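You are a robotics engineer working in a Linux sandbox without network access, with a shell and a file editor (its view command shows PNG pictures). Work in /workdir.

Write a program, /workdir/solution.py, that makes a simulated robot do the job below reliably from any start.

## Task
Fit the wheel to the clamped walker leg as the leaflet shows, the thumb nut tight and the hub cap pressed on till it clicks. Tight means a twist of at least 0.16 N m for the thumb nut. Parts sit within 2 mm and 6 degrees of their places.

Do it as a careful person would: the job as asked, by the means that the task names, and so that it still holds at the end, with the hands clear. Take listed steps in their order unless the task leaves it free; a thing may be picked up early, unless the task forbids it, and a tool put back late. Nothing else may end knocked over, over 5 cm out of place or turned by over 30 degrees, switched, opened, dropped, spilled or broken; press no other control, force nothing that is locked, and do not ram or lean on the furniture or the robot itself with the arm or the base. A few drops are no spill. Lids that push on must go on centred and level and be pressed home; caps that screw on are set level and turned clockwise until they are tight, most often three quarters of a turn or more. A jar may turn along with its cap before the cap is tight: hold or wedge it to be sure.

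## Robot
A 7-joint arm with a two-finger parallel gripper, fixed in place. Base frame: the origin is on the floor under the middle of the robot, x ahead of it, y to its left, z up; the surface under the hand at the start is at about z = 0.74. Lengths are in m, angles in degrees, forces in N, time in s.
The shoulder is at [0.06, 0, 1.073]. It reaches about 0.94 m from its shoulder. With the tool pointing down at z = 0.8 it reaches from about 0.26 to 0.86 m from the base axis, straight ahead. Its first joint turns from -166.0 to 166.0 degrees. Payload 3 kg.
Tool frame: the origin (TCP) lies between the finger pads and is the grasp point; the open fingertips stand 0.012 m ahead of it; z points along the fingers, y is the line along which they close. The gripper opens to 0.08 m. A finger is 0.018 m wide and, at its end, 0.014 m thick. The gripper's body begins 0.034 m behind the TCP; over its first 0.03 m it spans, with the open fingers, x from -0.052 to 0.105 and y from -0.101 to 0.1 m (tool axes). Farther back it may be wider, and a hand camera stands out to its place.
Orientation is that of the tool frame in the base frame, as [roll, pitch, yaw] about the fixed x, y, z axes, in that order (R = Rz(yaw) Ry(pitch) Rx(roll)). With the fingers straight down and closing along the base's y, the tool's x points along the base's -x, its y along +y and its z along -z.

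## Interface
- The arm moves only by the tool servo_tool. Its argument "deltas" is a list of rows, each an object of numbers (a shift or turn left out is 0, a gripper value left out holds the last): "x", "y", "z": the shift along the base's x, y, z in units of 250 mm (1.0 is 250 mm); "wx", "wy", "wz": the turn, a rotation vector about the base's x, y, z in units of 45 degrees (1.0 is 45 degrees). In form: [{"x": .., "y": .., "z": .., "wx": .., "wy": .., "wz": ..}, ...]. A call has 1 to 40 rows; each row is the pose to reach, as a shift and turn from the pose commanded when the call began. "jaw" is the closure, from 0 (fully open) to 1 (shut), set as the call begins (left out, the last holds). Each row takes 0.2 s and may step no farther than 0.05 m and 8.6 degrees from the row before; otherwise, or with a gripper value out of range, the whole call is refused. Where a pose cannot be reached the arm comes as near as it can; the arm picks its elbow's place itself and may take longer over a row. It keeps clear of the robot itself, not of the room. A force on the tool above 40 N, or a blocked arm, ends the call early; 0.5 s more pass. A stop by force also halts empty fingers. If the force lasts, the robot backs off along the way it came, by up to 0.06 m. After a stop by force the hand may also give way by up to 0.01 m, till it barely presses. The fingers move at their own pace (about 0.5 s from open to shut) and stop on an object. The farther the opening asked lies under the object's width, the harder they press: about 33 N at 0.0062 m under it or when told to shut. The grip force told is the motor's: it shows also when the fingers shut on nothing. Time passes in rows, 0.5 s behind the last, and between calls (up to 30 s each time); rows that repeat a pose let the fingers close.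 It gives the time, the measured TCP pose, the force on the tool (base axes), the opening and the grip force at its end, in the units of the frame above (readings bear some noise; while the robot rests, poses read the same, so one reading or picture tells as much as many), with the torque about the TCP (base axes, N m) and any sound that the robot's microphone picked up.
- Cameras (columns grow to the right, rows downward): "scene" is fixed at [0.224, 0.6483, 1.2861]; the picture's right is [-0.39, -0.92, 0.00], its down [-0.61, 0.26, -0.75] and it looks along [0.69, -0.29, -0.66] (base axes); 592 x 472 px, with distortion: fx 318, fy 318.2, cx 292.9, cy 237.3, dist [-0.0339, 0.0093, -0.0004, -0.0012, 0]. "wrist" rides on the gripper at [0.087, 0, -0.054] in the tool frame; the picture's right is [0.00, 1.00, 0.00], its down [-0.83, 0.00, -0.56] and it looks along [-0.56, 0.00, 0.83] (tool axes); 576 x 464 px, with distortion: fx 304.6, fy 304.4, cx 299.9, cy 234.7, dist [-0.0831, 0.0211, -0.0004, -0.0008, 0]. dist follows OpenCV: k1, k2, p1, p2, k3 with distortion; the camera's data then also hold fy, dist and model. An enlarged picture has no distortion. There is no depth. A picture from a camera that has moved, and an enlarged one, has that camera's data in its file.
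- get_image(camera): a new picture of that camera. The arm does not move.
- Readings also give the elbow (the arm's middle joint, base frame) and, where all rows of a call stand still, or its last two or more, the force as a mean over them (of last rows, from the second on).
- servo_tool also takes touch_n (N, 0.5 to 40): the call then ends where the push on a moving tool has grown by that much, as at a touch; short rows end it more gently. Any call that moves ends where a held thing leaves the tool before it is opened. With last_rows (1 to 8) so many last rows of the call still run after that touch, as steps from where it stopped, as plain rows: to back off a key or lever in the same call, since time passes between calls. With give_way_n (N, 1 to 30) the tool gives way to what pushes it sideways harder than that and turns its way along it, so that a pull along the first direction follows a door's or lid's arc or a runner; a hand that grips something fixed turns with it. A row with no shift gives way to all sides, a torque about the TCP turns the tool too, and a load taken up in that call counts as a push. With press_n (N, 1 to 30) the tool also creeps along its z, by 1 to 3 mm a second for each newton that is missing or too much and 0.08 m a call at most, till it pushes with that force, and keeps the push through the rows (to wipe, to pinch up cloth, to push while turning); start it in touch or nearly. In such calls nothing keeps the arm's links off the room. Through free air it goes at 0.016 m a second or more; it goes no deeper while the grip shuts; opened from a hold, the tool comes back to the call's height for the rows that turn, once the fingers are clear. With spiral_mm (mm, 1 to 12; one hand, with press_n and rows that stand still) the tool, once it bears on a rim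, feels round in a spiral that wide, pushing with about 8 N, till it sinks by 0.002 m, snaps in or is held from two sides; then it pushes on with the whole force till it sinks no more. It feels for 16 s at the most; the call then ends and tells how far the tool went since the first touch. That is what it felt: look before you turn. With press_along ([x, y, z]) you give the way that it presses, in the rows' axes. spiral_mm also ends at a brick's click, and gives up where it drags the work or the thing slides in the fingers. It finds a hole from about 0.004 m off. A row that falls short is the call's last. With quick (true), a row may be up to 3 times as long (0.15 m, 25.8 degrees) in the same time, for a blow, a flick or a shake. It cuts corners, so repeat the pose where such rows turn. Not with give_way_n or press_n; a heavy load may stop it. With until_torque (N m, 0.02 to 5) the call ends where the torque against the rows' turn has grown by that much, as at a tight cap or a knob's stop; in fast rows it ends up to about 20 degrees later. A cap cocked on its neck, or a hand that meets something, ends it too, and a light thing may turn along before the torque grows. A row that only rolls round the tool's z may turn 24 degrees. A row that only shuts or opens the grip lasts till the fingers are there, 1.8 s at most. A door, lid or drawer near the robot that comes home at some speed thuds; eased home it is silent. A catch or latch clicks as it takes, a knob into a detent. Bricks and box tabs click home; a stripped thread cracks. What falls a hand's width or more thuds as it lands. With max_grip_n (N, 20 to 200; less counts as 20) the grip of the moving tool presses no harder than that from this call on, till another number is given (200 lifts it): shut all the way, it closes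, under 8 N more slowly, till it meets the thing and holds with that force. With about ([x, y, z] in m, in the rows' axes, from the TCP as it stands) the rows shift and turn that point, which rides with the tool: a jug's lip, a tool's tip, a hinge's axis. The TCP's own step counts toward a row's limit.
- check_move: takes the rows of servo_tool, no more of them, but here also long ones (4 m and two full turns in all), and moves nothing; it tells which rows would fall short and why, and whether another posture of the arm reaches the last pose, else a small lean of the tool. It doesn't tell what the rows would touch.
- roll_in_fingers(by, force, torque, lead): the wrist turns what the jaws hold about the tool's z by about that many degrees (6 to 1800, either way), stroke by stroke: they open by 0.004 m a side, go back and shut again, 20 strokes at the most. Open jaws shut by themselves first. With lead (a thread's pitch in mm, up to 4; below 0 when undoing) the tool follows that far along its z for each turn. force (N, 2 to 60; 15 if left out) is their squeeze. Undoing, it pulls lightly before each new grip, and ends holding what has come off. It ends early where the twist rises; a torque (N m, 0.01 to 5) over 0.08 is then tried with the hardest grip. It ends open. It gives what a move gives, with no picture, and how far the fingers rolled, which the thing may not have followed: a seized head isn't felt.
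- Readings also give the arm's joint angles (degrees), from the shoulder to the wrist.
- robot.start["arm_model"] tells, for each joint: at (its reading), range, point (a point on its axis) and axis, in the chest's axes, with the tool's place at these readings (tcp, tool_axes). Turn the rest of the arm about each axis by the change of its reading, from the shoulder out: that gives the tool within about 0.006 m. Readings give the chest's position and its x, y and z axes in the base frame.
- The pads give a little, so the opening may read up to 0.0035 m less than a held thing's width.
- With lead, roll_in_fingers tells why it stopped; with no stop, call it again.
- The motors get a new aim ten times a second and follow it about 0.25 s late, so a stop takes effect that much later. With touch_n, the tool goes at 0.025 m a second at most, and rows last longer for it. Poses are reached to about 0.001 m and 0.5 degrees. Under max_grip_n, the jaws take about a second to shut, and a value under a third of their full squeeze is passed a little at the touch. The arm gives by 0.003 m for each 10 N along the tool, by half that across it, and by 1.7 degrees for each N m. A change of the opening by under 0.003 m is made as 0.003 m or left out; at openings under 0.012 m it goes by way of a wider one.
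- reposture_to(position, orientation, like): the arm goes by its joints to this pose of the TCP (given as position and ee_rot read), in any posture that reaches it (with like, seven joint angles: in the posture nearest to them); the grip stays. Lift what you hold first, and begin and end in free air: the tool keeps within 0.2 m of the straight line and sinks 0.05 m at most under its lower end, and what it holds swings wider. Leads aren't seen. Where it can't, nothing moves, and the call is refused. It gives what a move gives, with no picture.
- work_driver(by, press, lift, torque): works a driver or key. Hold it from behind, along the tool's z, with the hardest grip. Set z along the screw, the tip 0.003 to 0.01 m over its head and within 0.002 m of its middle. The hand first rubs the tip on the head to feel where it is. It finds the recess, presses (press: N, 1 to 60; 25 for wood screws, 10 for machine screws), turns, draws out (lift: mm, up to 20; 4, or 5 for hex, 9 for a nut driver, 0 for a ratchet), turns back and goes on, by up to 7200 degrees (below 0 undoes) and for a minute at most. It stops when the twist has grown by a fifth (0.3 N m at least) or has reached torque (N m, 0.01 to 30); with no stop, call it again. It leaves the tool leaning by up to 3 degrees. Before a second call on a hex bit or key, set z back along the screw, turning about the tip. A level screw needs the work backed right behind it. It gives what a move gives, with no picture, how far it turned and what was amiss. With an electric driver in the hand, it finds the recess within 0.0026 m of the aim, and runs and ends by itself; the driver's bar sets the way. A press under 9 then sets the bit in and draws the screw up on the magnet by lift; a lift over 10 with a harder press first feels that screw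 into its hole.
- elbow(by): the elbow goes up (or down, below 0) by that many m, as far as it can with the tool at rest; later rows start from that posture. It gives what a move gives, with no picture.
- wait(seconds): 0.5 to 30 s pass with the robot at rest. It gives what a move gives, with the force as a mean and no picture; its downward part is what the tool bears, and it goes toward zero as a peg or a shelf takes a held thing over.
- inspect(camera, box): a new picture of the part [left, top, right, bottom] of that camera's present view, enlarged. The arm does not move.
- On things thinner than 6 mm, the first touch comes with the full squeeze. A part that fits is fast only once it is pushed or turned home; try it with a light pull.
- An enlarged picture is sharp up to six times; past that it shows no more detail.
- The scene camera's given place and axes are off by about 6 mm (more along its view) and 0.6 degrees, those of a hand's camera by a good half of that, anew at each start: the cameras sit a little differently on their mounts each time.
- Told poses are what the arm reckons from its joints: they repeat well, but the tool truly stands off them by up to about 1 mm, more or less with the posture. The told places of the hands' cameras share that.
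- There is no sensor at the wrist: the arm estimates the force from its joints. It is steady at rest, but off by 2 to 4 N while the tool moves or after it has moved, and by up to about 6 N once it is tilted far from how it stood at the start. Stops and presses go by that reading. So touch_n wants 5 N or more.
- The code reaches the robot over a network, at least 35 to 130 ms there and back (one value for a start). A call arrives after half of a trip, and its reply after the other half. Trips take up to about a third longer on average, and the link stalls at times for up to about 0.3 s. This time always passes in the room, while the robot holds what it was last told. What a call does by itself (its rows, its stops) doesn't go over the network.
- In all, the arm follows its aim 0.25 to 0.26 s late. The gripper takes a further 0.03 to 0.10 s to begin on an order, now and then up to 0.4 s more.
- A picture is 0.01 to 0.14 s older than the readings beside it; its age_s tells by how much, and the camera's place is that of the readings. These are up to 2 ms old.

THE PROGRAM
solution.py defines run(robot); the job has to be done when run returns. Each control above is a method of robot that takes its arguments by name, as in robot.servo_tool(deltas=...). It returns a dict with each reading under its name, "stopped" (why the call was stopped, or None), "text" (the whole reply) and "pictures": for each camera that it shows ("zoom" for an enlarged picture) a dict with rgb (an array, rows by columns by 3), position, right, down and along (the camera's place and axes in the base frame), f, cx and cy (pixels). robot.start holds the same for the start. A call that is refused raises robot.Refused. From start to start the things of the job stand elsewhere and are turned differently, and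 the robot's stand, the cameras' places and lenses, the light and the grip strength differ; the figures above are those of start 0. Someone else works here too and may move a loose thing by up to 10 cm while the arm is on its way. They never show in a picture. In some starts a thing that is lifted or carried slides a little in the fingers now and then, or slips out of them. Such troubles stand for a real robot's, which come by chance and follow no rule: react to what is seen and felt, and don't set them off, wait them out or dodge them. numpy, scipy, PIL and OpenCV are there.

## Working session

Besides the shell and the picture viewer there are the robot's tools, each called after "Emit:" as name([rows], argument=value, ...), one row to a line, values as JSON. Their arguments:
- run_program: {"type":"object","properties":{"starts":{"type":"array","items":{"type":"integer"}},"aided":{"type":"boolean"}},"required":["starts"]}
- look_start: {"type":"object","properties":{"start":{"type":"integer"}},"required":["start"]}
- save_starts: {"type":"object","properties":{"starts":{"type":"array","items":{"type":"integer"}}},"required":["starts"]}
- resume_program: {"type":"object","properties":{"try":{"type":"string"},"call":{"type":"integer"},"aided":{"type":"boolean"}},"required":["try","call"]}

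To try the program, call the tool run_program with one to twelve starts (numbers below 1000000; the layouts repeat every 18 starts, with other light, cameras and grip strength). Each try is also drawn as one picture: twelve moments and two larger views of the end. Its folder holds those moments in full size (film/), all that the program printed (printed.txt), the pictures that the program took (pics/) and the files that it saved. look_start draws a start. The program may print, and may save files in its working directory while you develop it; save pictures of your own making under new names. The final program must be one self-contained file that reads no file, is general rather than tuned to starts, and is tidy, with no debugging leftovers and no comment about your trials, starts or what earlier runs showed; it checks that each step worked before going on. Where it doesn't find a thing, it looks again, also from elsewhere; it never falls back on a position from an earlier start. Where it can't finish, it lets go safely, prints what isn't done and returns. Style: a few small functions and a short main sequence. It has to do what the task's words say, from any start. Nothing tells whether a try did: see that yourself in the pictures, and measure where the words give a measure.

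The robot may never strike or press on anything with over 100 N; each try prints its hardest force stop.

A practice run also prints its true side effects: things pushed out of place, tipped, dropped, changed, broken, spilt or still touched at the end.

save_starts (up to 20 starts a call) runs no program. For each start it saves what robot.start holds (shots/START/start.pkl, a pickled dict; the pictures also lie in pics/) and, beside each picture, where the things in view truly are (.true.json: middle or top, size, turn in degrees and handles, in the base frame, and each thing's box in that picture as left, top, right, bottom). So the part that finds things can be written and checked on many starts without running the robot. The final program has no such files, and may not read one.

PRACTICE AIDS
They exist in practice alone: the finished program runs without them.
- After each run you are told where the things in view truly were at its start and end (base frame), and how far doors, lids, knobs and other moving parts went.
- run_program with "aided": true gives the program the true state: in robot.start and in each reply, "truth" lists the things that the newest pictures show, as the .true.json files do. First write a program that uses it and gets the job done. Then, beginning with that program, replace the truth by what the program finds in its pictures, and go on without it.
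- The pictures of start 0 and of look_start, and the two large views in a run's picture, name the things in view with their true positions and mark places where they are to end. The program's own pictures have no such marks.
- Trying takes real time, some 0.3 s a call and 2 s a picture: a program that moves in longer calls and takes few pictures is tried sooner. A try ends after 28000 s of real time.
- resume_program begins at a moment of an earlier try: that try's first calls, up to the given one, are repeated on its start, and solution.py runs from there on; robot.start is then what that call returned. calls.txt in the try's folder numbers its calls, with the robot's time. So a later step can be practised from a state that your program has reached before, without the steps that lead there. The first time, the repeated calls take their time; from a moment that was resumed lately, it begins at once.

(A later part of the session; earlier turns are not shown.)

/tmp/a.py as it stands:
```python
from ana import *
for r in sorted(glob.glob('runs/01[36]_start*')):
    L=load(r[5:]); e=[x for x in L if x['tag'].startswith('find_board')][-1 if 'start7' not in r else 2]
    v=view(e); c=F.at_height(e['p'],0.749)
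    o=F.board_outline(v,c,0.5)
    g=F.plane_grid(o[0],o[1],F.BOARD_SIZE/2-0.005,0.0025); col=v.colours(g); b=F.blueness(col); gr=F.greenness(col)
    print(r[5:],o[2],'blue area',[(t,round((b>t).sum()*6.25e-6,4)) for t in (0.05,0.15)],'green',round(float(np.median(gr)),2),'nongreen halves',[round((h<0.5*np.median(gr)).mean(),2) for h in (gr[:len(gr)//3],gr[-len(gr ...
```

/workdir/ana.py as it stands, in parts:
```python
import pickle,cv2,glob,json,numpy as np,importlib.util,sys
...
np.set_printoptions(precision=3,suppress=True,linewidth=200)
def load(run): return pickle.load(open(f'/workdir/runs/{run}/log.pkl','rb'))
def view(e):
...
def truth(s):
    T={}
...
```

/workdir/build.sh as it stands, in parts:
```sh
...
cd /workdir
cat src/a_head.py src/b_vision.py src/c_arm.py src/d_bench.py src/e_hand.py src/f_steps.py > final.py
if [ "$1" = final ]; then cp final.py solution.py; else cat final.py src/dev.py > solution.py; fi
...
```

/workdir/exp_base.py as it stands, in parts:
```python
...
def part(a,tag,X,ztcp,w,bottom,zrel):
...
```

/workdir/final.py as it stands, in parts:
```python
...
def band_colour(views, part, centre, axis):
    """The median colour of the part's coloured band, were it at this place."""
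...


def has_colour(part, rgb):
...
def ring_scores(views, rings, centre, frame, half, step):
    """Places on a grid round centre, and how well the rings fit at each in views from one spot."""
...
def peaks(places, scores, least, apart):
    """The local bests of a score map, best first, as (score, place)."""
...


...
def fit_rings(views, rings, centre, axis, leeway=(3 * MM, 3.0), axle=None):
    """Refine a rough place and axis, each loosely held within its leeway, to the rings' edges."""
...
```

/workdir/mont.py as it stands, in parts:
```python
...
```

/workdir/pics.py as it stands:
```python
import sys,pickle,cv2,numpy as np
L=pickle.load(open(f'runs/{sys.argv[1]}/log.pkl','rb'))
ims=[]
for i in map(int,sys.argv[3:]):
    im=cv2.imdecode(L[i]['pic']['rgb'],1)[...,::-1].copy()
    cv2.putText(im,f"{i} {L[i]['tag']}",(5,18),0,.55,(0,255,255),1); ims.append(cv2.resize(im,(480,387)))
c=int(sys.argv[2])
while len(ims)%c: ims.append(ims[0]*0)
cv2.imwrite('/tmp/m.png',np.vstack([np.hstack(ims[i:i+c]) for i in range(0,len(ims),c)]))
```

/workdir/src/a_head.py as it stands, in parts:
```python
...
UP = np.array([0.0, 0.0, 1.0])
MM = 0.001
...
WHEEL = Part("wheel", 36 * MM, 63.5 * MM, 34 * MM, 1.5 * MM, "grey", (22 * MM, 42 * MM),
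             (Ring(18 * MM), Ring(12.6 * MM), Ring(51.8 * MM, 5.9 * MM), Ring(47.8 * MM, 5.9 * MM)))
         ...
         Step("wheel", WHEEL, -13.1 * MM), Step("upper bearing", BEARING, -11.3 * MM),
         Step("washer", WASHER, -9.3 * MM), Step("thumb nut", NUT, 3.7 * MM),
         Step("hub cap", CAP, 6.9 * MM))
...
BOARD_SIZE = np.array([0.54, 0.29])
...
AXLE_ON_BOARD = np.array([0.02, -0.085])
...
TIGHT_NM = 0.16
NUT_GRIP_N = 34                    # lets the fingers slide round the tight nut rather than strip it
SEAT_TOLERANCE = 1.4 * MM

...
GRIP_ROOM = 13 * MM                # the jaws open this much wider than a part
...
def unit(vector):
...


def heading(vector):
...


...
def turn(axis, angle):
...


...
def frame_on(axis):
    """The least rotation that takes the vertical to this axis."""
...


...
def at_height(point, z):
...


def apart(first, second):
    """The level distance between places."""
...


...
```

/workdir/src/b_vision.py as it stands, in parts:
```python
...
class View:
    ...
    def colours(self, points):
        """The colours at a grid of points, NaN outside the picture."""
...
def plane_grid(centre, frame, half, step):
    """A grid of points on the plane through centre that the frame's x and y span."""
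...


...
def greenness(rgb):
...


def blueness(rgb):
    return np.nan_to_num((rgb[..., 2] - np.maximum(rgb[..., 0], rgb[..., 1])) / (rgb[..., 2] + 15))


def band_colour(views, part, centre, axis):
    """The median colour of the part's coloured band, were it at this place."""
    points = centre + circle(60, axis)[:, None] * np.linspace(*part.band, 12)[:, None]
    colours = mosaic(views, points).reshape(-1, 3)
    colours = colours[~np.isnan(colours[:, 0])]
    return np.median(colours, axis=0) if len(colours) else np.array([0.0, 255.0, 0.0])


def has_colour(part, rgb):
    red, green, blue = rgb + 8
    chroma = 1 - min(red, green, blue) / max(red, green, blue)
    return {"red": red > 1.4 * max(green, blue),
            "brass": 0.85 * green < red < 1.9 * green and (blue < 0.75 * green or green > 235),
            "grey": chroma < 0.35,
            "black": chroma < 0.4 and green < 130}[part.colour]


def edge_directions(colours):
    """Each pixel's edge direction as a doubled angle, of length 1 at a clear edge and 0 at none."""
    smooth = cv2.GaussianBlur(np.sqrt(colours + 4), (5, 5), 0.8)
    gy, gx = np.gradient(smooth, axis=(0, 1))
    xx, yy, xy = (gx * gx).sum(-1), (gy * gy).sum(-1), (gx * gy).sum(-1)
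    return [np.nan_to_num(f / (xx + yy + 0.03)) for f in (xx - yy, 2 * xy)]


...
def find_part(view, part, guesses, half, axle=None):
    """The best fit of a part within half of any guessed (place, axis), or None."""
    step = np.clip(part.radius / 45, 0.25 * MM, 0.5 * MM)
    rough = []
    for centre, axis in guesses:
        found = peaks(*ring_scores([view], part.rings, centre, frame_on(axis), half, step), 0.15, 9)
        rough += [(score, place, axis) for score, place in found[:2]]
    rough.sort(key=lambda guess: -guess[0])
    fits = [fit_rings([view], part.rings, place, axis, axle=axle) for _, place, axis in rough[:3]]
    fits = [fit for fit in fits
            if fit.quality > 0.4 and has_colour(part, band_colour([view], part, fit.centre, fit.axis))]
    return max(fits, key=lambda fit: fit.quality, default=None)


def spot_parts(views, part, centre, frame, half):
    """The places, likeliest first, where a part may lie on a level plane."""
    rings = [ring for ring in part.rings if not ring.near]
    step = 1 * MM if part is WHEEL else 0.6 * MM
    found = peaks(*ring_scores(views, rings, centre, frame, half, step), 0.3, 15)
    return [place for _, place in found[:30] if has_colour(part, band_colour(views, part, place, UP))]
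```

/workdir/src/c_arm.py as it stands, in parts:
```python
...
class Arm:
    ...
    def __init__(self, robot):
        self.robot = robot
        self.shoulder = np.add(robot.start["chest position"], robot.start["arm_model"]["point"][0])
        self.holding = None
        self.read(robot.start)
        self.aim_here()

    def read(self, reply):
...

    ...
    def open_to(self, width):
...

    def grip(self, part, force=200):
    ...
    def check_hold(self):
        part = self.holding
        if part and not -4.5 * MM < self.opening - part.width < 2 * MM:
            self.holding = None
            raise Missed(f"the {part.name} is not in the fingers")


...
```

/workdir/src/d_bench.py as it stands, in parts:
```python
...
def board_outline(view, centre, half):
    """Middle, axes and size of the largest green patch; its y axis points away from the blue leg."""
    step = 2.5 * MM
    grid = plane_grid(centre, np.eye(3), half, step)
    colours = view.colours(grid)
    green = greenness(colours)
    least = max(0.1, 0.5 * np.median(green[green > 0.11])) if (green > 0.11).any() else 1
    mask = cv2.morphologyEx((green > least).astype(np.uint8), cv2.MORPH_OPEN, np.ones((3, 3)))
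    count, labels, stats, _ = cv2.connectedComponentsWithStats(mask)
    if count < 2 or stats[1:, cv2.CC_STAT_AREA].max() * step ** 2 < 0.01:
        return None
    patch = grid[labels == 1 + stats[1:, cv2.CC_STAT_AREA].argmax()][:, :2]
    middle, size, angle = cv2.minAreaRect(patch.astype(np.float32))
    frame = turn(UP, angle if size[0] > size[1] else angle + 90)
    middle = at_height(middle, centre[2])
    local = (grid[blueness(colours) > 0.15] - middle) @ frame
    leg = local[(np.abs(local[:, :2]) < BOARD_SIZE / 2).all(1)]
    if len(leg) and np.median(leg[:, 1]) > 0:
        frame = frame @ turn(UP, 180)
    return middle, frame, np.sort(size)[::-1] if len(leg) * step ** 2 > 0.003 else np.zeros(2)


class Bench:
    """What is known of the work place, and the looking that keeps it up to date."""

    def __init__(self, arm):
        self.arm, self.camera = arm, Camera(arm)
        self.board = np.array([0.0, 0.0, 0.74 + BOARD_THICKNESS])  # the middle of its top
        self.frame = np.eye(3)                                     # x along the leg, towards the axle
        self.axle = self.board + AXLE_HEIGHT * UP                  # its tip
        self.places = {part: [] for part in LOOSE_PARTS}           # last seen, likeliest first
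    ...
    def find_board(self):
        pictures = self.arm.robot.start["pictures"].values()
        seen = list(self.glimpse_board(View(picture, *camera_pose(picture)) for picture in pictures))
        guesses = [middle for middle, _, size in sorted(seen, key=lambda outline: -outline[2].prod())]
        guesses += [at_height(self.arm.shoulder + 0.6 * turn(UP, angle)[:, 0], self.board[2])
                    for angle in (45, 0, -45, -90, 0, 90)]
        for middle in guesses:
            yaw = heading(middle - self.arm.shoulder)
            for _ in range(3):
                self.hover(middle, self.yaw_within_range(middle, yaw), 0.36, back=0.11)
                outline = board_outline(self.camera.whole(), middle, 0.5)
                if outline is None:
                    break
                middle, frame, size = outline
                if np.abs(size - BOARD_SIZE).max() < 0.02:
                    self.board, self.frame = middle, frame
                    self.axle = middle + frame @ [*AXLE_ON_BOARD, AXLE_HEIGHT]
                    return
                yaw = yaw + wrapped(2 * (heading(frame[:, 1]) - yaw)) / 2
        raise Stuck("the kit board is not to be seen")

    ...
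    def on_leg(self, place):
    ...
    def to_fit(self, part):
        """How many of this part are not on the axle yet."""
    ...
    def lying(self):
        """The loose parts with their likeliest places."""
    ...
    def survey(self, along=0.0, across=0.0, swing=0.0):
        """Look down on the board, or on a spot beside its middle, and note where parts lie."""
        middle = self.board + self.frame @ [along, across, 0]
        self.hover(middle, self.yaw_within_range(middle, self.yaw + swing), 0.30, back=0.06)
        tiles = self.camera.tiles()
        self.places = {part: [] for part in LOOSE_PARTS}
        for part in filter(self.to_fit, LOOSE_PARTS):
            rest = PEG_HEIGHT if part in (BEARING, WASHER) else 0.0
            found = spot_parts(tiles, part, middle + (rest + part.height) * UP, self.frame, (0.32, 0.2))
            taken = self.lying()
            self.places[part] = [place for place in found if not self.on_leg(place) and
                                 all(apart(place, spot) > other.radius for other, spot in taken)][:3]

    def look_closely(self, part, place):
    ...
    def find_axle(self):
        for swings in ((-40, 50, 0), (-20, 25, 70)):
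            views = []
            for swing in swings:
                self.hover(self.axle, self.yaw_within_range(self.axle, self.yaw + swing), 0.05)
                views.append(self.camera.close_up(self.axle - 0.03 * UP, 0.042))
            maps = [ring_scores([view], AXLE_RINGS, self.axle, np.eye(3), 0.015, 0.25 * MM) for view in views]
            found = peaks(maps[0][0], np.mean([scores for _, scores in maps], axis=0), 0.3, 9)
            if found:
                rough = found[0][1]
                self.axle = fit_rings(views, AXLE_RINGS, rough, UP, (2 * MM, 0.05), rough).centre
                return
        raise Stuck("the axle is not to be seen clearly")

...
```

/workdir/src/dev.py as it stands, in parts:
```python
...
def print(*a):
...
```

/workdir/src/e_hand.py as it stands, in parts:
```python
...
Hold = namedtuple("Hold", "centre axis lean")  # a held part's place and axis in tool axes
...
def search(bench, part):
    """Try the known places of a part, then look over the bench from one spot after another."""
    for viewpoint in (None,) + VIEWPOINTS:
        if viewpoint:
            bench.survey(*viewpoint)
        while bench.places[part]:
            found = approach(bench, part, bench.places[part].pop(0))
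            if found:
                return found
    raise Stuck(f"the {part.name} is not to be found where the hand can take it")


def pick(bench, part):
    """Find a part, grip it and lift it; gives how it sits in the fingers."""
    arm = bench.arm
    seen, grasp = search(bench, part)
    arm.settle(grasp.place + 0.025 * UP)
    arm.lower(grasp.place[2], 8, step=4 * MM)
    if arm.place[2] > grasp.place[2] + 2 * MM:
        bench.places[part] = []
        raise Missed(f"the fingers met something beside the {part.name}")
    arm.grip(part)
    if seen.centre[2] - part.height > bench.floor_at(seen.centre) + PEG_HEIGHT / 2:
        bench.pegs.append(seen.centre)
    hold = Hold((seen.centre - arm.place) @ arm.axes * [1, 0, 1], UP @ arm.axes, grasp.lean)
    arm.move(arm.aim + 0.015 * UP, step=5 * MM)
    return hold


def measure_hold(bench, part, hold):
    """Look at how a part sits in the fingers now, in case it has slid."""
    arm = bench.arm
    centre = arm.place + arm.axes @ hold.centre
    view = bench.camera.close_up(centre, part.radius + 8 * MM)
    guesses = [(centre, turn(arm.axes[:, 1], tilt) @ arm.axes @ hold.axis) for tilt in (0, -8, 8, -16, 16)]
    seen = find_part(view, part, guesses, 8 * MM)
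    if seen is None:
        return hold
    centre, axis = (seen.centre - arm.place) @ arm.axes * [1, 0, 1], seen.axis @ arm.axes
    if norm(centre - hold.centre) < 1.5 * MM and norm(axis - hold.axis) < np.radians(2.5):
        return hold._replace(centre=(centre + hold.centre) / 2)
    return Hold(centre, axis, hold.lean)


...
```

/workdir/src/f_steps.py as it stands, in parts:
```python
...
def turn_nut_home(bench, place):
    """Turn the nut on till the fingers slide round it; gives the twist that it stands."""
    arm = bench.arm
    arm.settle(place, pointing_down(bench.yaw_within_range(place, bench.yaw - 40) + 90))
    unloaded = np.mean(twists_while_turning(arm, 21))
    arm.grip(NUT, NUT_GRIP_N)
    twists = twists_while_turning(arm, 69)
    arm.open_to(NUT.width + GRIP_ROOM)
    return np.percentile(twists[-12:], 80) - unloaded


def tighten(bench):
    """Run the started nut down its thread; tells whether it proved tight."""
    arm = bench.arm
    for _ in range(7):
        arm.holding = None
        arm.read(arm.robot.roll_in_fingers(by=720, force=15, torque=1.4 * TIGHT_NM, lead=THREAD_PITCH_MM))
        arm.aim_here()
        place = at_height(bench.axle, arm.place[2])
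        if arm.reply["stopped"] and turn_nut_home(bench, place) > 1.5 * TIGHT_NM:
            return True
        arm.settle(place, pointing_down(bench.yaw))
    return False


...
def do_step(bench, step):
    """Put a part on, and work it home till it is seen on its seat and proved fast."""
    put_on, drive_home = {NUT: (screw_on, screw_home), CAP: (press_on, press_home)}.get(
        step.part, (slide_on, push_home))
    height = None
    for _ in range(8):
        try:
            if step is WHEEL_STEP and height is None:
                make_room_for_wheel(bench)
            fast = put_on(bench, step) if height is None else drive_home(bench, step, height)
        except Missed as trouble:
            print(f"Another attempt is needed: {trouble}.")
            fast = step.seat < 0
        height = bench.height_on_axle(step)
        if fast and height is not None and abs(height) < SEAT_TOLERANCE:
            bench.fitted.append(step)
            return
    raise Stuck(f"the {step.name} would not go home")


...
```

```bash
cd /workdir && export PYTHONPATH=.:$PYTHONPATH; python3 /tmp/a.py; python3 - <<'E'
import glob,re,numpy as np
for r in sorted(glob.glob('runs/016_start*/trace.txt')):
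    ls=[l for l in open(r) if 'twists_while' in l]
    for a,b in zip(ls[::2],ls[1::2]):
        u,t=[np.array(eval(re.search(r'-> (\[.*?\])',l).group(1))) for l in (a,b)]
        m=np.convolve(t,np.ones(3)/3,'valid')-u.mean()
        print(r[9:17],b.split()[-1],'base %.2f sd %.2f peak %.2f mean %.2f'%(u.mean(),u.std(),m.max(),t.mean()-u.mean()), np.round(t-u.mean(),2).tolist() if 'start2/' in r else '')
E
python3 pics.py 016_start12 2 43 52; cp /tmp/m.png /tmp/m1.png; python3 pics.py 016_start6 2 39 40; cp /tmp/m.png /tmp/m2.png;  python3 pics.py 016_start15 2 31 39; python3 mont.py /tmp/m3.png 2 0.8 /tmp/m1.png /tmp/m2.png /tmp/m.png
```

```text
013_start0 [0.532 0.287] blue area [(0.05, np.float64(0.0175)), (0.15, np.float64(0.0112))] green 0.19 nongreen halves [np.float64(0.51), np.float64(0.12)]
013_start13 [0.525 0.283] blue area [(0.05, np.float64(0.0124)), (0.15, np.float64(0.006))] green 0.22 nongreen halves [np.float64(0.57), np.float64(0.1)]
013_start3 [0.53  0.285] blue area [(0.05, np.float64(0.0112)), (0.15, np.float64(0.0037))] green 0.21 nongreen halves [np.float64(0.48), np.float64(0.36)]
013_start5 [0.536 0.286] blue area [(0.05, np.float64(0.0153)), (0.15, np.float64(0.0094))] green 0.22 nongreen halves [np.float64(0.49), np.float64(0.16)]
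016_start1 [0.52  0.278] blue area [(0.05, np.float64(0.0139)), (0.15, np.float64(0.0072))] green 0.22 nongreen halves [np.float64(0.48), np.float64(0.24)]
016_start10 [0.538 0.29 ] blue area [(0.05, np.float64(0.0111)), (0.15, np.float64(0.005))] green 0.23 nongreen halves [np.float64(0.49), np.float64(0.13)]
016_start11 [0.525 0.282] blue area [(0.05, np.float64(0.0144)), (0.15, np.float64(0.0087))] green 0.21 nongreen halves [np.float64(0.49), np.float64(0.33)]
016_start12 [0.529 0.287] blue area [(0.05, np.float64(0.0148)), (0.15, np.float64(0.0099))] green 0.18 nongreen halves [np.float64(0.48), np.float64(0.36)]
016_start14 [0.525 0.281] blue area [(0.05, np.float64(0.0097)), (0.15, np.float64(0.0033))] green 0.18 nongreen halves [np.float64(0.48), np.float64(0.26)]
016_start15 [0.535 0.292] blue area [(0.05, np.float64(0.0145)), (0.15, np.float64(0.0088))] green 0.21 nongreen halves [np.float64(0.49), np.float64(0.23)]
016_start2 [0.528 0.282] blue area [(0.05, np.float64(0.0125)), (0.15, np.float64(0.0064))] green 0.19 nongreen halves [np.float64(0.49), np.float64(0.28)]
016_start4 [0.53  0.285] blue area [(0.05, np.float64(0.014)), (0.15, np.float64(0.0076))] green 0.22 nongreen halves [np.float64(0.48), np.float64(0.26)]
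016_start6 [0.532 0.285] blue area [(0.05, np.float64(0.0104)), (0.15, np.float64(0.004))] green 0.19 nongreen halves [np.float64(0.59), np.float64(0.11)]
016_start7 [0. 0.] blue area [(0.05, np.float64(0.0102)), (0.15, np.float64(0.0016))] green 0.21 nongreen halves [np.float64(0.49), np.float64(0.23)]
016_start8 [0.526 0.283] blue area [(0.05, np.float64(0.0175)), (0.15, np.float64(0.0133))] green 0.16 nongreen halves [np.float64(0.49), np.float64(0.33)]
016_start9 [0.536 0.288] blue area [(0.05, np.float64(0.0167)), (0.15, np.float64(0.013))] green 0.19 nongreen halves [np.float64(0.65), np.float64(0.04)]
start1/t 30.9 base 0.11 sd 0.09 peak 0.30 mean 0.17 
start10/ 31.1 base 0.06 sd 0.05 peak 0.34 mean 0.19 
start11/ 32.5 base 0.06 sd 0.05 peak 0.33 mean 0.16 
start12/ 31.1 base 0.06 sd 0.03 peak 0.26 mean 0.16 
start12/ 31.5 base -0.05 sd 0.06 peak 0.50 mean 0.25 
start14/ 27.0 base -0.03 sd 0.10 peak 0.36 mean 0.23 
start15/ 32.2 base -0.04 sd 0.09 peak 0.45 mean 0.29 
start2/t 27.0 base -0.03 sd 0.05 peak 0.33 mean 0.15 [0.29, 0.25, 0.14, -0.02, 0.06, -0.01, 0.2, 0.43, 0.35, 0.21, 0.15, 0.02, 0.05, 0.08, 0.06, 0.03, 0.1, 0.31, 0.27, 0.11, 0.14, 0.18, 0.07]
start2/t 26.7 base -0.03 sd 0.05 peak 0.37 mean 0.16 [0.19, 0.15, 0.22, 0.22, 0.06, 0.08, 0.11, 0.31, 0.23, 0.21, 0.13, 0.19, 0.1, -0.03, -0.05, -0.11, -0.02, 0.31, 0.38, 0.4, 0.21, 0.2, 0.11]
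start4/t 21.5 base 0.07 sd 0.07 peak 0.33 mean 0.14 
start4/t 20.7 base 0.05 sd 0.07 peak 0.25 mean 0.14 
start6/t 28.9 base -0.04 sd 0.06 peak 0.37 mean 0.20 
start6/t 29.0 base -0.05 sd 0.05 peak 0.30 mean 0.15 
start6/t 29.0 base 0.00 sd 0.07 peak 0.31 mean 0.15 
start6/t 29.0 base -0.08 sd 0.05 peak 0.39 mean 0.20 
start8/t 36.1 base 0.06 sd 0.06 peak 0.40 mean 0.29 
start9/t 34.1 base 0.10 sd 0.10 peak 0.37 mean 0.20 
```

View /tmp/m3.png

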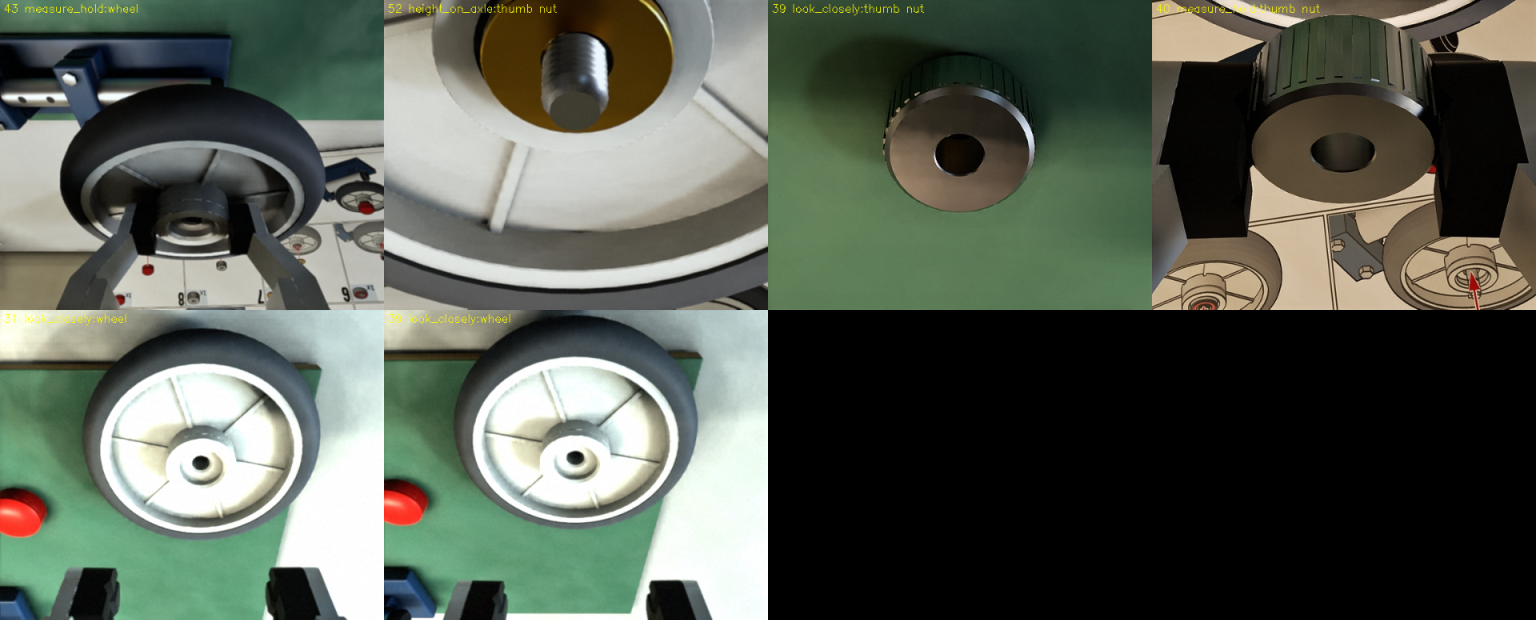

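```bash
cd /workdir && export PYTHONPATH=.:$PYTHONPATH; nproc; cat > /tmp/b.py <<'E'
from ana import *
from multiprocessing import Pool
P={p.name:p for p in F.LOOSE_PARTS}
def raw(v,part,guesses,half,axle=None):
    step = np.clip(part.radius / 45, 0.25 * F.MM, 0.5 * F.MM); rough=[]
    for c,a in guesses:
        rough+=[(s,p,a) for s,p in F.peaks(*F.ring_scores([v],part.rings,c,F.frame_on(a),half,step),0.15,9)[:2]]
    rough.sort(key=lambda g:-g[0])
    fits=[(F.fit_rings([v],part.rings,p,a,axle=axle),s) for s,p,a in rough[:3]]
    return max(fits,key=lambda f:f[0].quality,default=(None,0))
def do(r):
    cv2.setNumThreads(1); out=[]
    for i,e in enumerate(load(r)):
        for name,g,h,a,res in e.get('calls',[]):
            v=view(e); f,s=raw(v,P[name],g,h,*a)
            col=F.band_colour([v],P[name],f.centre,f.axis) if f else np.zeros(3)
            out.append((r,i,e['tag'].split(':')[0],name,res is not None,f.quality if f else 0,s,col))
    return out
if __name__=='__main__':
    R=[r[5:] for r in sorted(glob.glob('runs/01[36]_start*'))]
    O=sum(Pool(4).map(do,R),[]); pickle.dump(O,open('/tmp/O.pkl','wb'))
    for n in P:
        for t in sorted({o[2] for o in O}):
            A=[o for o in O if o[3]==n and o[2]==t and o[4]]; B=[o for o in O if o[3]==n and o[2]==t and not o[4]]
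            if A:
                c=np.array([o[7] for o in A])+8
                print(n,t,len(A),'q',np.percentile([o[5] for o in A],[0,20,50]),'r/g',np.percentile(c[:,0]/c[:,1],[0,100]),'b/g',np.percentile(c[:,2]/c[:,1],[0,100]),'g',np.percentile(c[:,1],[0,100]).round())
            if B: print('     rejected',t,len(B),[(o[0][9:],o[1],round(o[5],2),o[7].round().tolist()) for o in sorted(B,key=lambda o:-o[5])[:4]])
E
time python3 /tmp/b.py 2>&1 | sed 's/np.float64//g'
```

```text
2
wheel height_on_axle 16 q [0.411 0.53  0.612] r/g [0.946 1.101] b/g [0.879 1.011] g [132. 225.]
     rejected height_on_axle 4 [('12', 30, 0, [0.0, 0.0, 0.0]), ('12', 31, 0, [0.0, 0.0, 0.0]), ('15', 40, 0, [0.0, 0.0, 0.0]), ('15', 41, 0, [0.0, 0.0, 0.0])]
wheel look_closely 17 q [0.431 0.579 0.661] r/g [0.968 1.087] b/g [0.9   1.015] g [157. 241.]
     rejected look_closely 6 [('15', 31, (0.39), [242.0, 247.0, 237.0]), ('15', 42, (0.22), [103.0, 161.0, 121.0]), ('15', 43, (0.22), [106.0, 163.0, 122.0]), ('8', 29, (0.18), [86.0, 125.0, 103.0])]
wheel measure_hold 12 q [0.414 0.434 0.443] r/g [0.924 1.094] b/g [0.884 1.018] g [ 62. 120.]
     rejected measure_hold 3 [('0', 30, (0.39), [88.0, 90.0, 95.0]), ('12', 43, (0.36), [47.0, 48.0, 46.0]), ('13', 40, (0.33), [79.0, 78.0, 78.0])]
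hub cap height_on_axle 13 q [0.788 0.85  0.902] r/g [4.796 8.147] b/g [0.68  0.844] g [14. 33.]
hub cap look_closely 24 q [0.762 0.937 0.964] r/g [3.703 5.83 ] b/g [0.683 0.856] g [31. 60.]
     rejected look_closely 2 [('12', 33, (0.31), [138.0, 73.0, 59.0]), ('12', 32, (0.25), [62.0, 95.0, 73.0])]
hub cap measure_hold 23 q [0.429 0.562 0.63 ] r/g [2.529 6.47 ] b/g [0.786 0.96 ] g [10. 17.]
bearing calibrate_camera 75 q [0.511 0.989 1.   ] r/g [3.883 6.098] b/g [0.676 0.871] g [23. 67.]
bearing height_on_axle 38 q [0.602 0.893 0.973] r/g [4.688 7.765] b/g [0.667 0.859] g [15. 45.]
bearing look_closely 30 q [0.867 1.    1.   ] r/g [4.025 5.545] b/g [0.686 0.839] g [33. 58.]
bearing measure_hold 30 q [0.8   0.991 1.   ] r/g [2.013 6.187] b/g [0.916 1.003] g [ 9. 12.]
washer height_on_axle 15 q [0.471 0.585 0.622] r/g [1.202 1.501] b/g [0.191 0.291] g [ 54. 135.]
washer look_closely 16 q [0.628 0.644 0.669] r/g [1.188 1.385] b/g [0.257 0.321] g [116. 221.]
washer measure_hold 15 q [0.456 0.567 0.617] r/g [1.247 1.568] b/g [0.197 0.318] g [ 64. 147.]
thumb nut height_on_axle 13 q [0.506 0.529 0.544] r/g [0.922 1.146] b/g [0.758 0.983] g [ 74. 182.]
     rejected height_on_axle 6 [('12', 64, (0.4), [87.0, 83.0, 74.0]), ('12', 53, (0.37), [106.0, 101.0, 90.0]), ('12', 63, (0.31), [189.0, 189.0, 181.0]), ('12', 52, (0.29), [196.0, 196.0, 189.0])]
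thumb nut look_closely 21 q [0.489 0.739 0.794] r/g [0.994 1.176] b/g [0.804 0.98 ] g [ 75. 222.]
     rejected look_closely 39 [('15', 64, (0.41), [47.0, 78.0, 53.0]), ('5', 81, (0.39), [82.0, 113.0, 80.0]), ('5', 98, (0.37), [81.0, 108.0, 76.0]), ('13', 74, (0.36), [80.0, 110.0, 78.0])]
thumb nut measure_hold 17 q [0.517 0.542 0.628] r/g [0.941 1.131] b/g [0.78  0.987] g [ 78. 189.]
     rejected measure_hold 1 [('6', 40, (0.54), [82.0, 69.0, 50.0])]
spacer sleeve height_on_axle 15 q [0.629 0.68  0.718] r/g [0.998 1.218] b/g [0.759 0.999] g [17. 49.]
spacer sleeve look_closely 15 q [0.505 0.601 0.62 ] r/g [1.015 1.21 ] b/g [0.802 0.968] g [17. 64.]
spacer sleeve measure_hold 15 q [0.457 0.47  0.512] r/g [0.968 1.083] b/g [0.872 1.033] g [10. 15.]
real	2m33.216s
user	4m29.350s
sys	0m24.072s
```

```bash
cd /workdir && export PYTHONPATH=.:$PYTHONPATH; cat > /tmp/c.py <<'E'
from ana import *
from multiprocessing import Pool
N={'spacer sleeve':F.SLEEVE,'wheel bearing':F.BEARING,'walker wheel':F.WHEEL,'brass washer':F.WASHER,'thumb nut':F.NUT,'hub cap':F.CAP}
def do(r):
    cv2.setNumThreads(1)
    s=int(r.split('start')[1]); L=load(r); S=[e for e in L if e['tag'].startswith('survey')]
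    if len(S)<12: return []
    tiles=[view(e) for e in S[6:12]]; T=truth(s)
    tr=open(f'runs/{r}/trace.txt').read(); import re
    m=re.search(r'find_board.*\[(.*)\] yaw (\S+)',tr); b=np.array(m.group(1).split(),float); fr=F.turn(F.UP,float(m.group(2))+90)
    out=[]
    for n,part in N.items():
        rest=F.PEG_HEIGHT if part in (F.BEARING,F.WASHER) else 0
        rings=[x for x in part.rings if not x.near]; step=1e-3 if part is F.WHEEL else 6e-4
        for sc,p in F.peaks(*F.ring_scores(tiles,rings,b+(rest+part.height)*F.UP,fr,(0.32,0.2),step),0.3,15)[:12]:
            near=[t['name'] for t in T if t['name'] in N and F.apart(np.array(t['centre']),p)<(0.008 if t['name']==n else N[t['name']].radius+0.004)]
            out.append((r,n,n if n in near and min(F.apart(np.array(t['centre']),p) for t in T if t['name']==n)<0.008 else (near[0]+'*' if near else 'none'),float(sc),F.band_colour(tiles,part,p,F.UP),F.has_colour(part,F.band_colour(tiles,part,p,F.UP)),(p-b)@fr))
    return out
if __name__=='__main__':
    O=sum(Pool(4).map(do,[r[5:] for r in sorted(glob.glob('runs/01[36]_start*'))]),[]); pickle.dump(O,open('/tmp/S.pkl','wb'))
    for n in N:
        for k in sorted({o[2] for o in O if o[1]==n}):
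            A=[o for o in O if o[1]==n and o[2]==k]; c=np.array([o[4] for o in A])+8
            ok=[o[3] for o in A if o[5]]
            if k==n or ok: print(n,'|',k,len(A),'score',np.percentile([o[3] for o in A],[0,50,100]),'pass colour',len(ok),round(max(ok,default=0),2),*(('r/g',np.percentile(c[:,0]/c[:,1],[0,100]),'b/g',np.percentile(c[:,2]/c[:,1],[0,100]),'g',np.percentile(c[:,1],[0,100]).round()) if k==n else ()))
E
time python3 /tmp/c.py
```

```text
spacer sleeve | none 76 score [0.4   0.598 0.715] pass colour 62 0.72
spacer sleeve | spacer sleeve 15 score [0.844 0.904 0.919] pass colour 15 0.92 r/g [1.024 1.187] b/g [0.815 0.963] g [39. 73.]
wheel bearing | hub cap* 16 score [0.418 0.726 0.833] pass colour 16 0.83
wheel bearing | wheel bearing 30 score [0.976 0.982 0.986] pass colour 30 0.99 r/g [2.748 3.642] b/g [0.697 0.921] g [58. 91.]
walker wheel | brass washer* 15 score [0.324 0.354 0.39 ] pass colour 15 0.39
walker wheel | hub cap* 15 score [0.342 0.416 0.495] pass colour 15 0.5
walker wheel | none 55 score [0.301 0.315 0.368] pass colour 55 0.37
walker wheel | spacer sleeve* 5 score [0.315 0.318 0.342] pass colour 5 0.34
walker wheel | thumb nut* 15 score [0.333 0.396 0.43 ] pass colour 15 0.43
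walker wheel | walker wheel 15 score [0.742 0.915 0.941] pass colour 15 0.94 r/g [0.993 1.101] b/g [0.871 1.013] g [179. 261.]
brass washer | brass washer 15 score [0.978 0.986 0.993] pass colour 12 0.99 r/g [0.961 1.034] b/g [0.961 1.022] g [232. 263.]
brass washer | none 72 score [0.418 0.495 0.578] pass colour 1 0.47
brass washer | thumb nut* 15 score [0.833 0.938 0.971] pass colour 8 0.97
brass washer | walker wheel* 15 score [0.697 0.744 0.891] pass colour 2 0.73
thumb nut | brass washer* 15 score [0.965 0.977 0.987] pass colour 15 0.99
thumb nut | none 73 score [0.397 0.486 0.558] pass colour 64 0.56
thumb nut | spacer sleeve* 15 score [0.593 0.677 0.755] pass colour 15 0.75
thumb nut | thumb nut 15 score [0.861 0.962 0.982] pass colour 15 0.98 r/g [0.96  1.072] b/g [0.855 1.022] g [144. 263.]
thumb nut | walker wheel* 15 score [0.699 0.729 0.887] pass colour 15 0.89
thumb nut | wheel bearing* 30 score [0.661 0.739 0.812] pass colour 8 0.81
hub cap | hub cap 15 score [0.966 0.973 0.983] pass colour 15 0.98 r/g [2.279 4.224] b/g [0.728 0.866] g [ 54. 103.]
hub cap | none 17 score [0.441 0.472 0.498] pass colour 1 0.45
hub cap | wheel bearing* 30 score [0.456 0.488 0.546] pass colour 30 0.55
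real	1m41.541s
user	2m41.098s
sys	0m37.942s
```

```bash
cd /workdir && python3 - <<'E'
import glob,re,numpy as np,collections
H=collections.defaultdict(list)
for r in glob.glob('runs/016_start*/trace.txt'):
    for m in re.finditer(r'height_on_axle  (.*) -> (-?0\.\d+)',open(r).read()): H[m.group(1)].append(float(m.group(2))*1000)
for k,v in H.items(): print(k,np.round(np.percentile(v,[0,25,50,75,100]),1))

def sub(path,pairs):
    s=open(path).read()
    for a,b in pairs:
        assert a in s,(path,a); s=s.replace(a,b)
    open(path,'w').write(s)
v=open('src/b_vision.py').read()
a=v.index('def blueness'); b=v.index('def band_colour'); v=v[:a]+v[b:]
a=v.index('def has_colour'); b=v.index('def edge_directions')
v=v[:a]+'''def has_colour(part, rgb):
    red, green, blue = rgb + 8
    neutral = 0.85 < red / green < 1.35 and 0.6 < blue / green < 1.2
    return {"red": red > 1.5 * max(green, blue),
            "brass": 0.85 < red / green < 1.9 and (blue < 0.6 * green or green > 200),  # or in a glare
            "grey": neutral,
            "black": neutral and green < 130}[part.colour]


'''+v[b:]
open('src/b_vision.py','w').write(v)
sub('src/b_vision.py',[('''    fits = [fit for fit in fits
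            if fit.quality > 0.4 and has_colour(part, band_colour([view], part, fit.centre, fit.axis))]
''','''    least = 0.28 if part is WHEEL else 0.41  # the hub's edges are faint
    fits = [fit for fit in fits
            if fit.quality > least and has_colour(part, band_colour([view], part, fit.centre, fit.axis))]
'''),("half, step), 0.3, 15)","half, step), 0.6, 15)")])
d=open('src/d_bench.py').read()
a=d.index('    local = (grid[blueness'); b=d.index('class Bench')
d=d[:a]+'''
    def green_at_leg(frame):
        plate = plane_grid(middle + frame @ [*AXLE_ON_BOARD - [0.09, 0], 0], frame, (0.1, 0.025), step)
        return np.mean(greenness(view.colours(plate)) > least)

    return middle, min(frame, frame @ turn(UP, 180), key=green_at_leg), np.sort(size)[::-1]


'''+d[b:]
open('src/d_bench.py','w').write(d)
sub('src/d_bench.py',[("its y axis points away from the blue leg","its y axis points away from the leg"),
("np.abs(size - BOARD_SIZE).max() < 0.02:","np.abs(size + 0.008 - BOARD_SIZE).max() < 0.022:  # its edges blur"),
("np.eye(3), 0.015, 0.25 * MM)","np.eye(3), 0.02, 0.25 * MM)"),
('''            taken = self.lying()
            self.places[part] = [place for place in found if not self.on_leg(place) and
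                                 all(apart(place, spot) > other.radius for other, spot in taken)][:3]
''','''            taken = self.lying()
            found.sort(key=lambda place: any(apart(place, spot) < other.radius for other, spot in taken))
            self.places[part] = [place for place in found if not self.on_leg(place)][:self.to_fit(part) + 1]
'''),
('''        if found:
            self.axle = found[0][1]
''','''        if found:
            shift = found[0][1] - self.axle
            self.axle = self.axle + shift * (1.0 if norm(shift) > MM else 0.4)
''')])
sub('src/e_hand.py',[('''    centre, axis = (seen.centre - arm.place) @ arm.axes * [1, 0, 1], seen.axis @ arm.axes
    if norm(centre - hold.centre) < 1.5 * MM and norm(axis - hold.axis) < np.radians(2.5):
        return hold._replace(centre=(centre + hold.centre) / 2)
    return Hold(centre, axis, hold.lean)
''','''    centre, axis = (seen.centre - arm.place) @ arm.axes * [1, 0, 1], seen.axis @ arm.axes
    ray = unit(centre - bench.camera.offset)  # the picture says least about the distance
    centre = centre + ray * np.clip((hold.centre[0] - centre[0]) / ray[0], -1.2 * MM, 1.2 * MM)
    return Hold(centre, axis if norm(axis - hold.axis) > np.radians(3.5) else hold.axis, hold.lean)
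'''),
('''        bench.places[part] = []
        raise Missed''','''        raise Missed'''),
('''    arm.grip(part)
    if seen''','''    arm.grip(part)
    del bench.places[part][bench.to_fit(part) - 1:]
    if seen''')])
sub('src/c_arm.py',[('''            self.holding = None
            raise Missed''','''            self.open_to(max(part.width, self.opening) + GRIP_ROOM)
            raise Missed''')])
sub('src/f_steps.py',[("    return np.percentile(twists[-12:], 80) - unloaded","    return np.convolve(twists, np.ones(3) / 3, \"valid\").max() - unloaded"),
("turn_nut_home(bench, place) > 1.5 * TIGHT_NM","turn_nut_home(bench, place) > 1.4 * TIGHT_NM"),
('''        if fast and height is not None and abs(height) < SEAT_TOLERANCE:
''','''        if height is None:
            bench.survey()
        elif fast and abs(height) < SEAT_TOLERANCE:
''')])
sub('src/a_head.py',[("NUT, 3.7 * MM","NUT, 4.6 * MM"),("SEAT_TOLERANCE = 1.4","SEAT_TOLERANCE = 1.6")])
E
./build.sh; export PYTHONPATH=.:$PYTHONPATH; cat > /tmp/a.py <<'E'
from ana import *
for r in sorted(glob.glob('runs/01[36]_start*')):
    L=load(r[5:]); e=[x for x in L if x['tag'].startswith('find_board')][-1 if 'start7' not in r else 2]
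    o=F.board_outline(view(e),F.at_height(e['p'],0.749),0.5); print(r[9:],o[2],round(F.heading(-o[1][:,1])),end='; ')
E
python3 /tmp/a.py
```

```text
spacer sleeve [-1.1 -0.6 -0.4 -0.2  0.4]
lower bearing [-0.2 -0.   0.3  0.4  0.7]
wheel [0.1 0.4 0.6 0.8 1. ]
upper bearing [0.  0.4 0.5 2.1 3.9]
washer [-0.7 -0.5 -0.4 -0.2  0.2]
thumb nut [0.3 0.8 0.9 1.2 1.3]
hub cap [-0.1  0.   0.3  0.5  1. ]
1023 final.py
start0 [0.532 0.287] 0; start13 [0.525 0.283] -45; start3 [0.53  0.285] 0; start5 [0.536 0.286] -45; start1 [0.52  0.278] 0; start10 [0.538 0.29 ] 0; start11 [0.525 0.282] 0; start12 [0.529 0.287] 0; start14 [0.525 0.281] 0; start15 [0.535 0.292] 0; start2 [0.528 0.282] 0; start4 [0.53  0.285] 0; start6 [0.532 0.285] 0; start7 [0.538 0.288] 0; start8 [0.526 0.283] 0; start9 [0.536 0.288] 45; 
```

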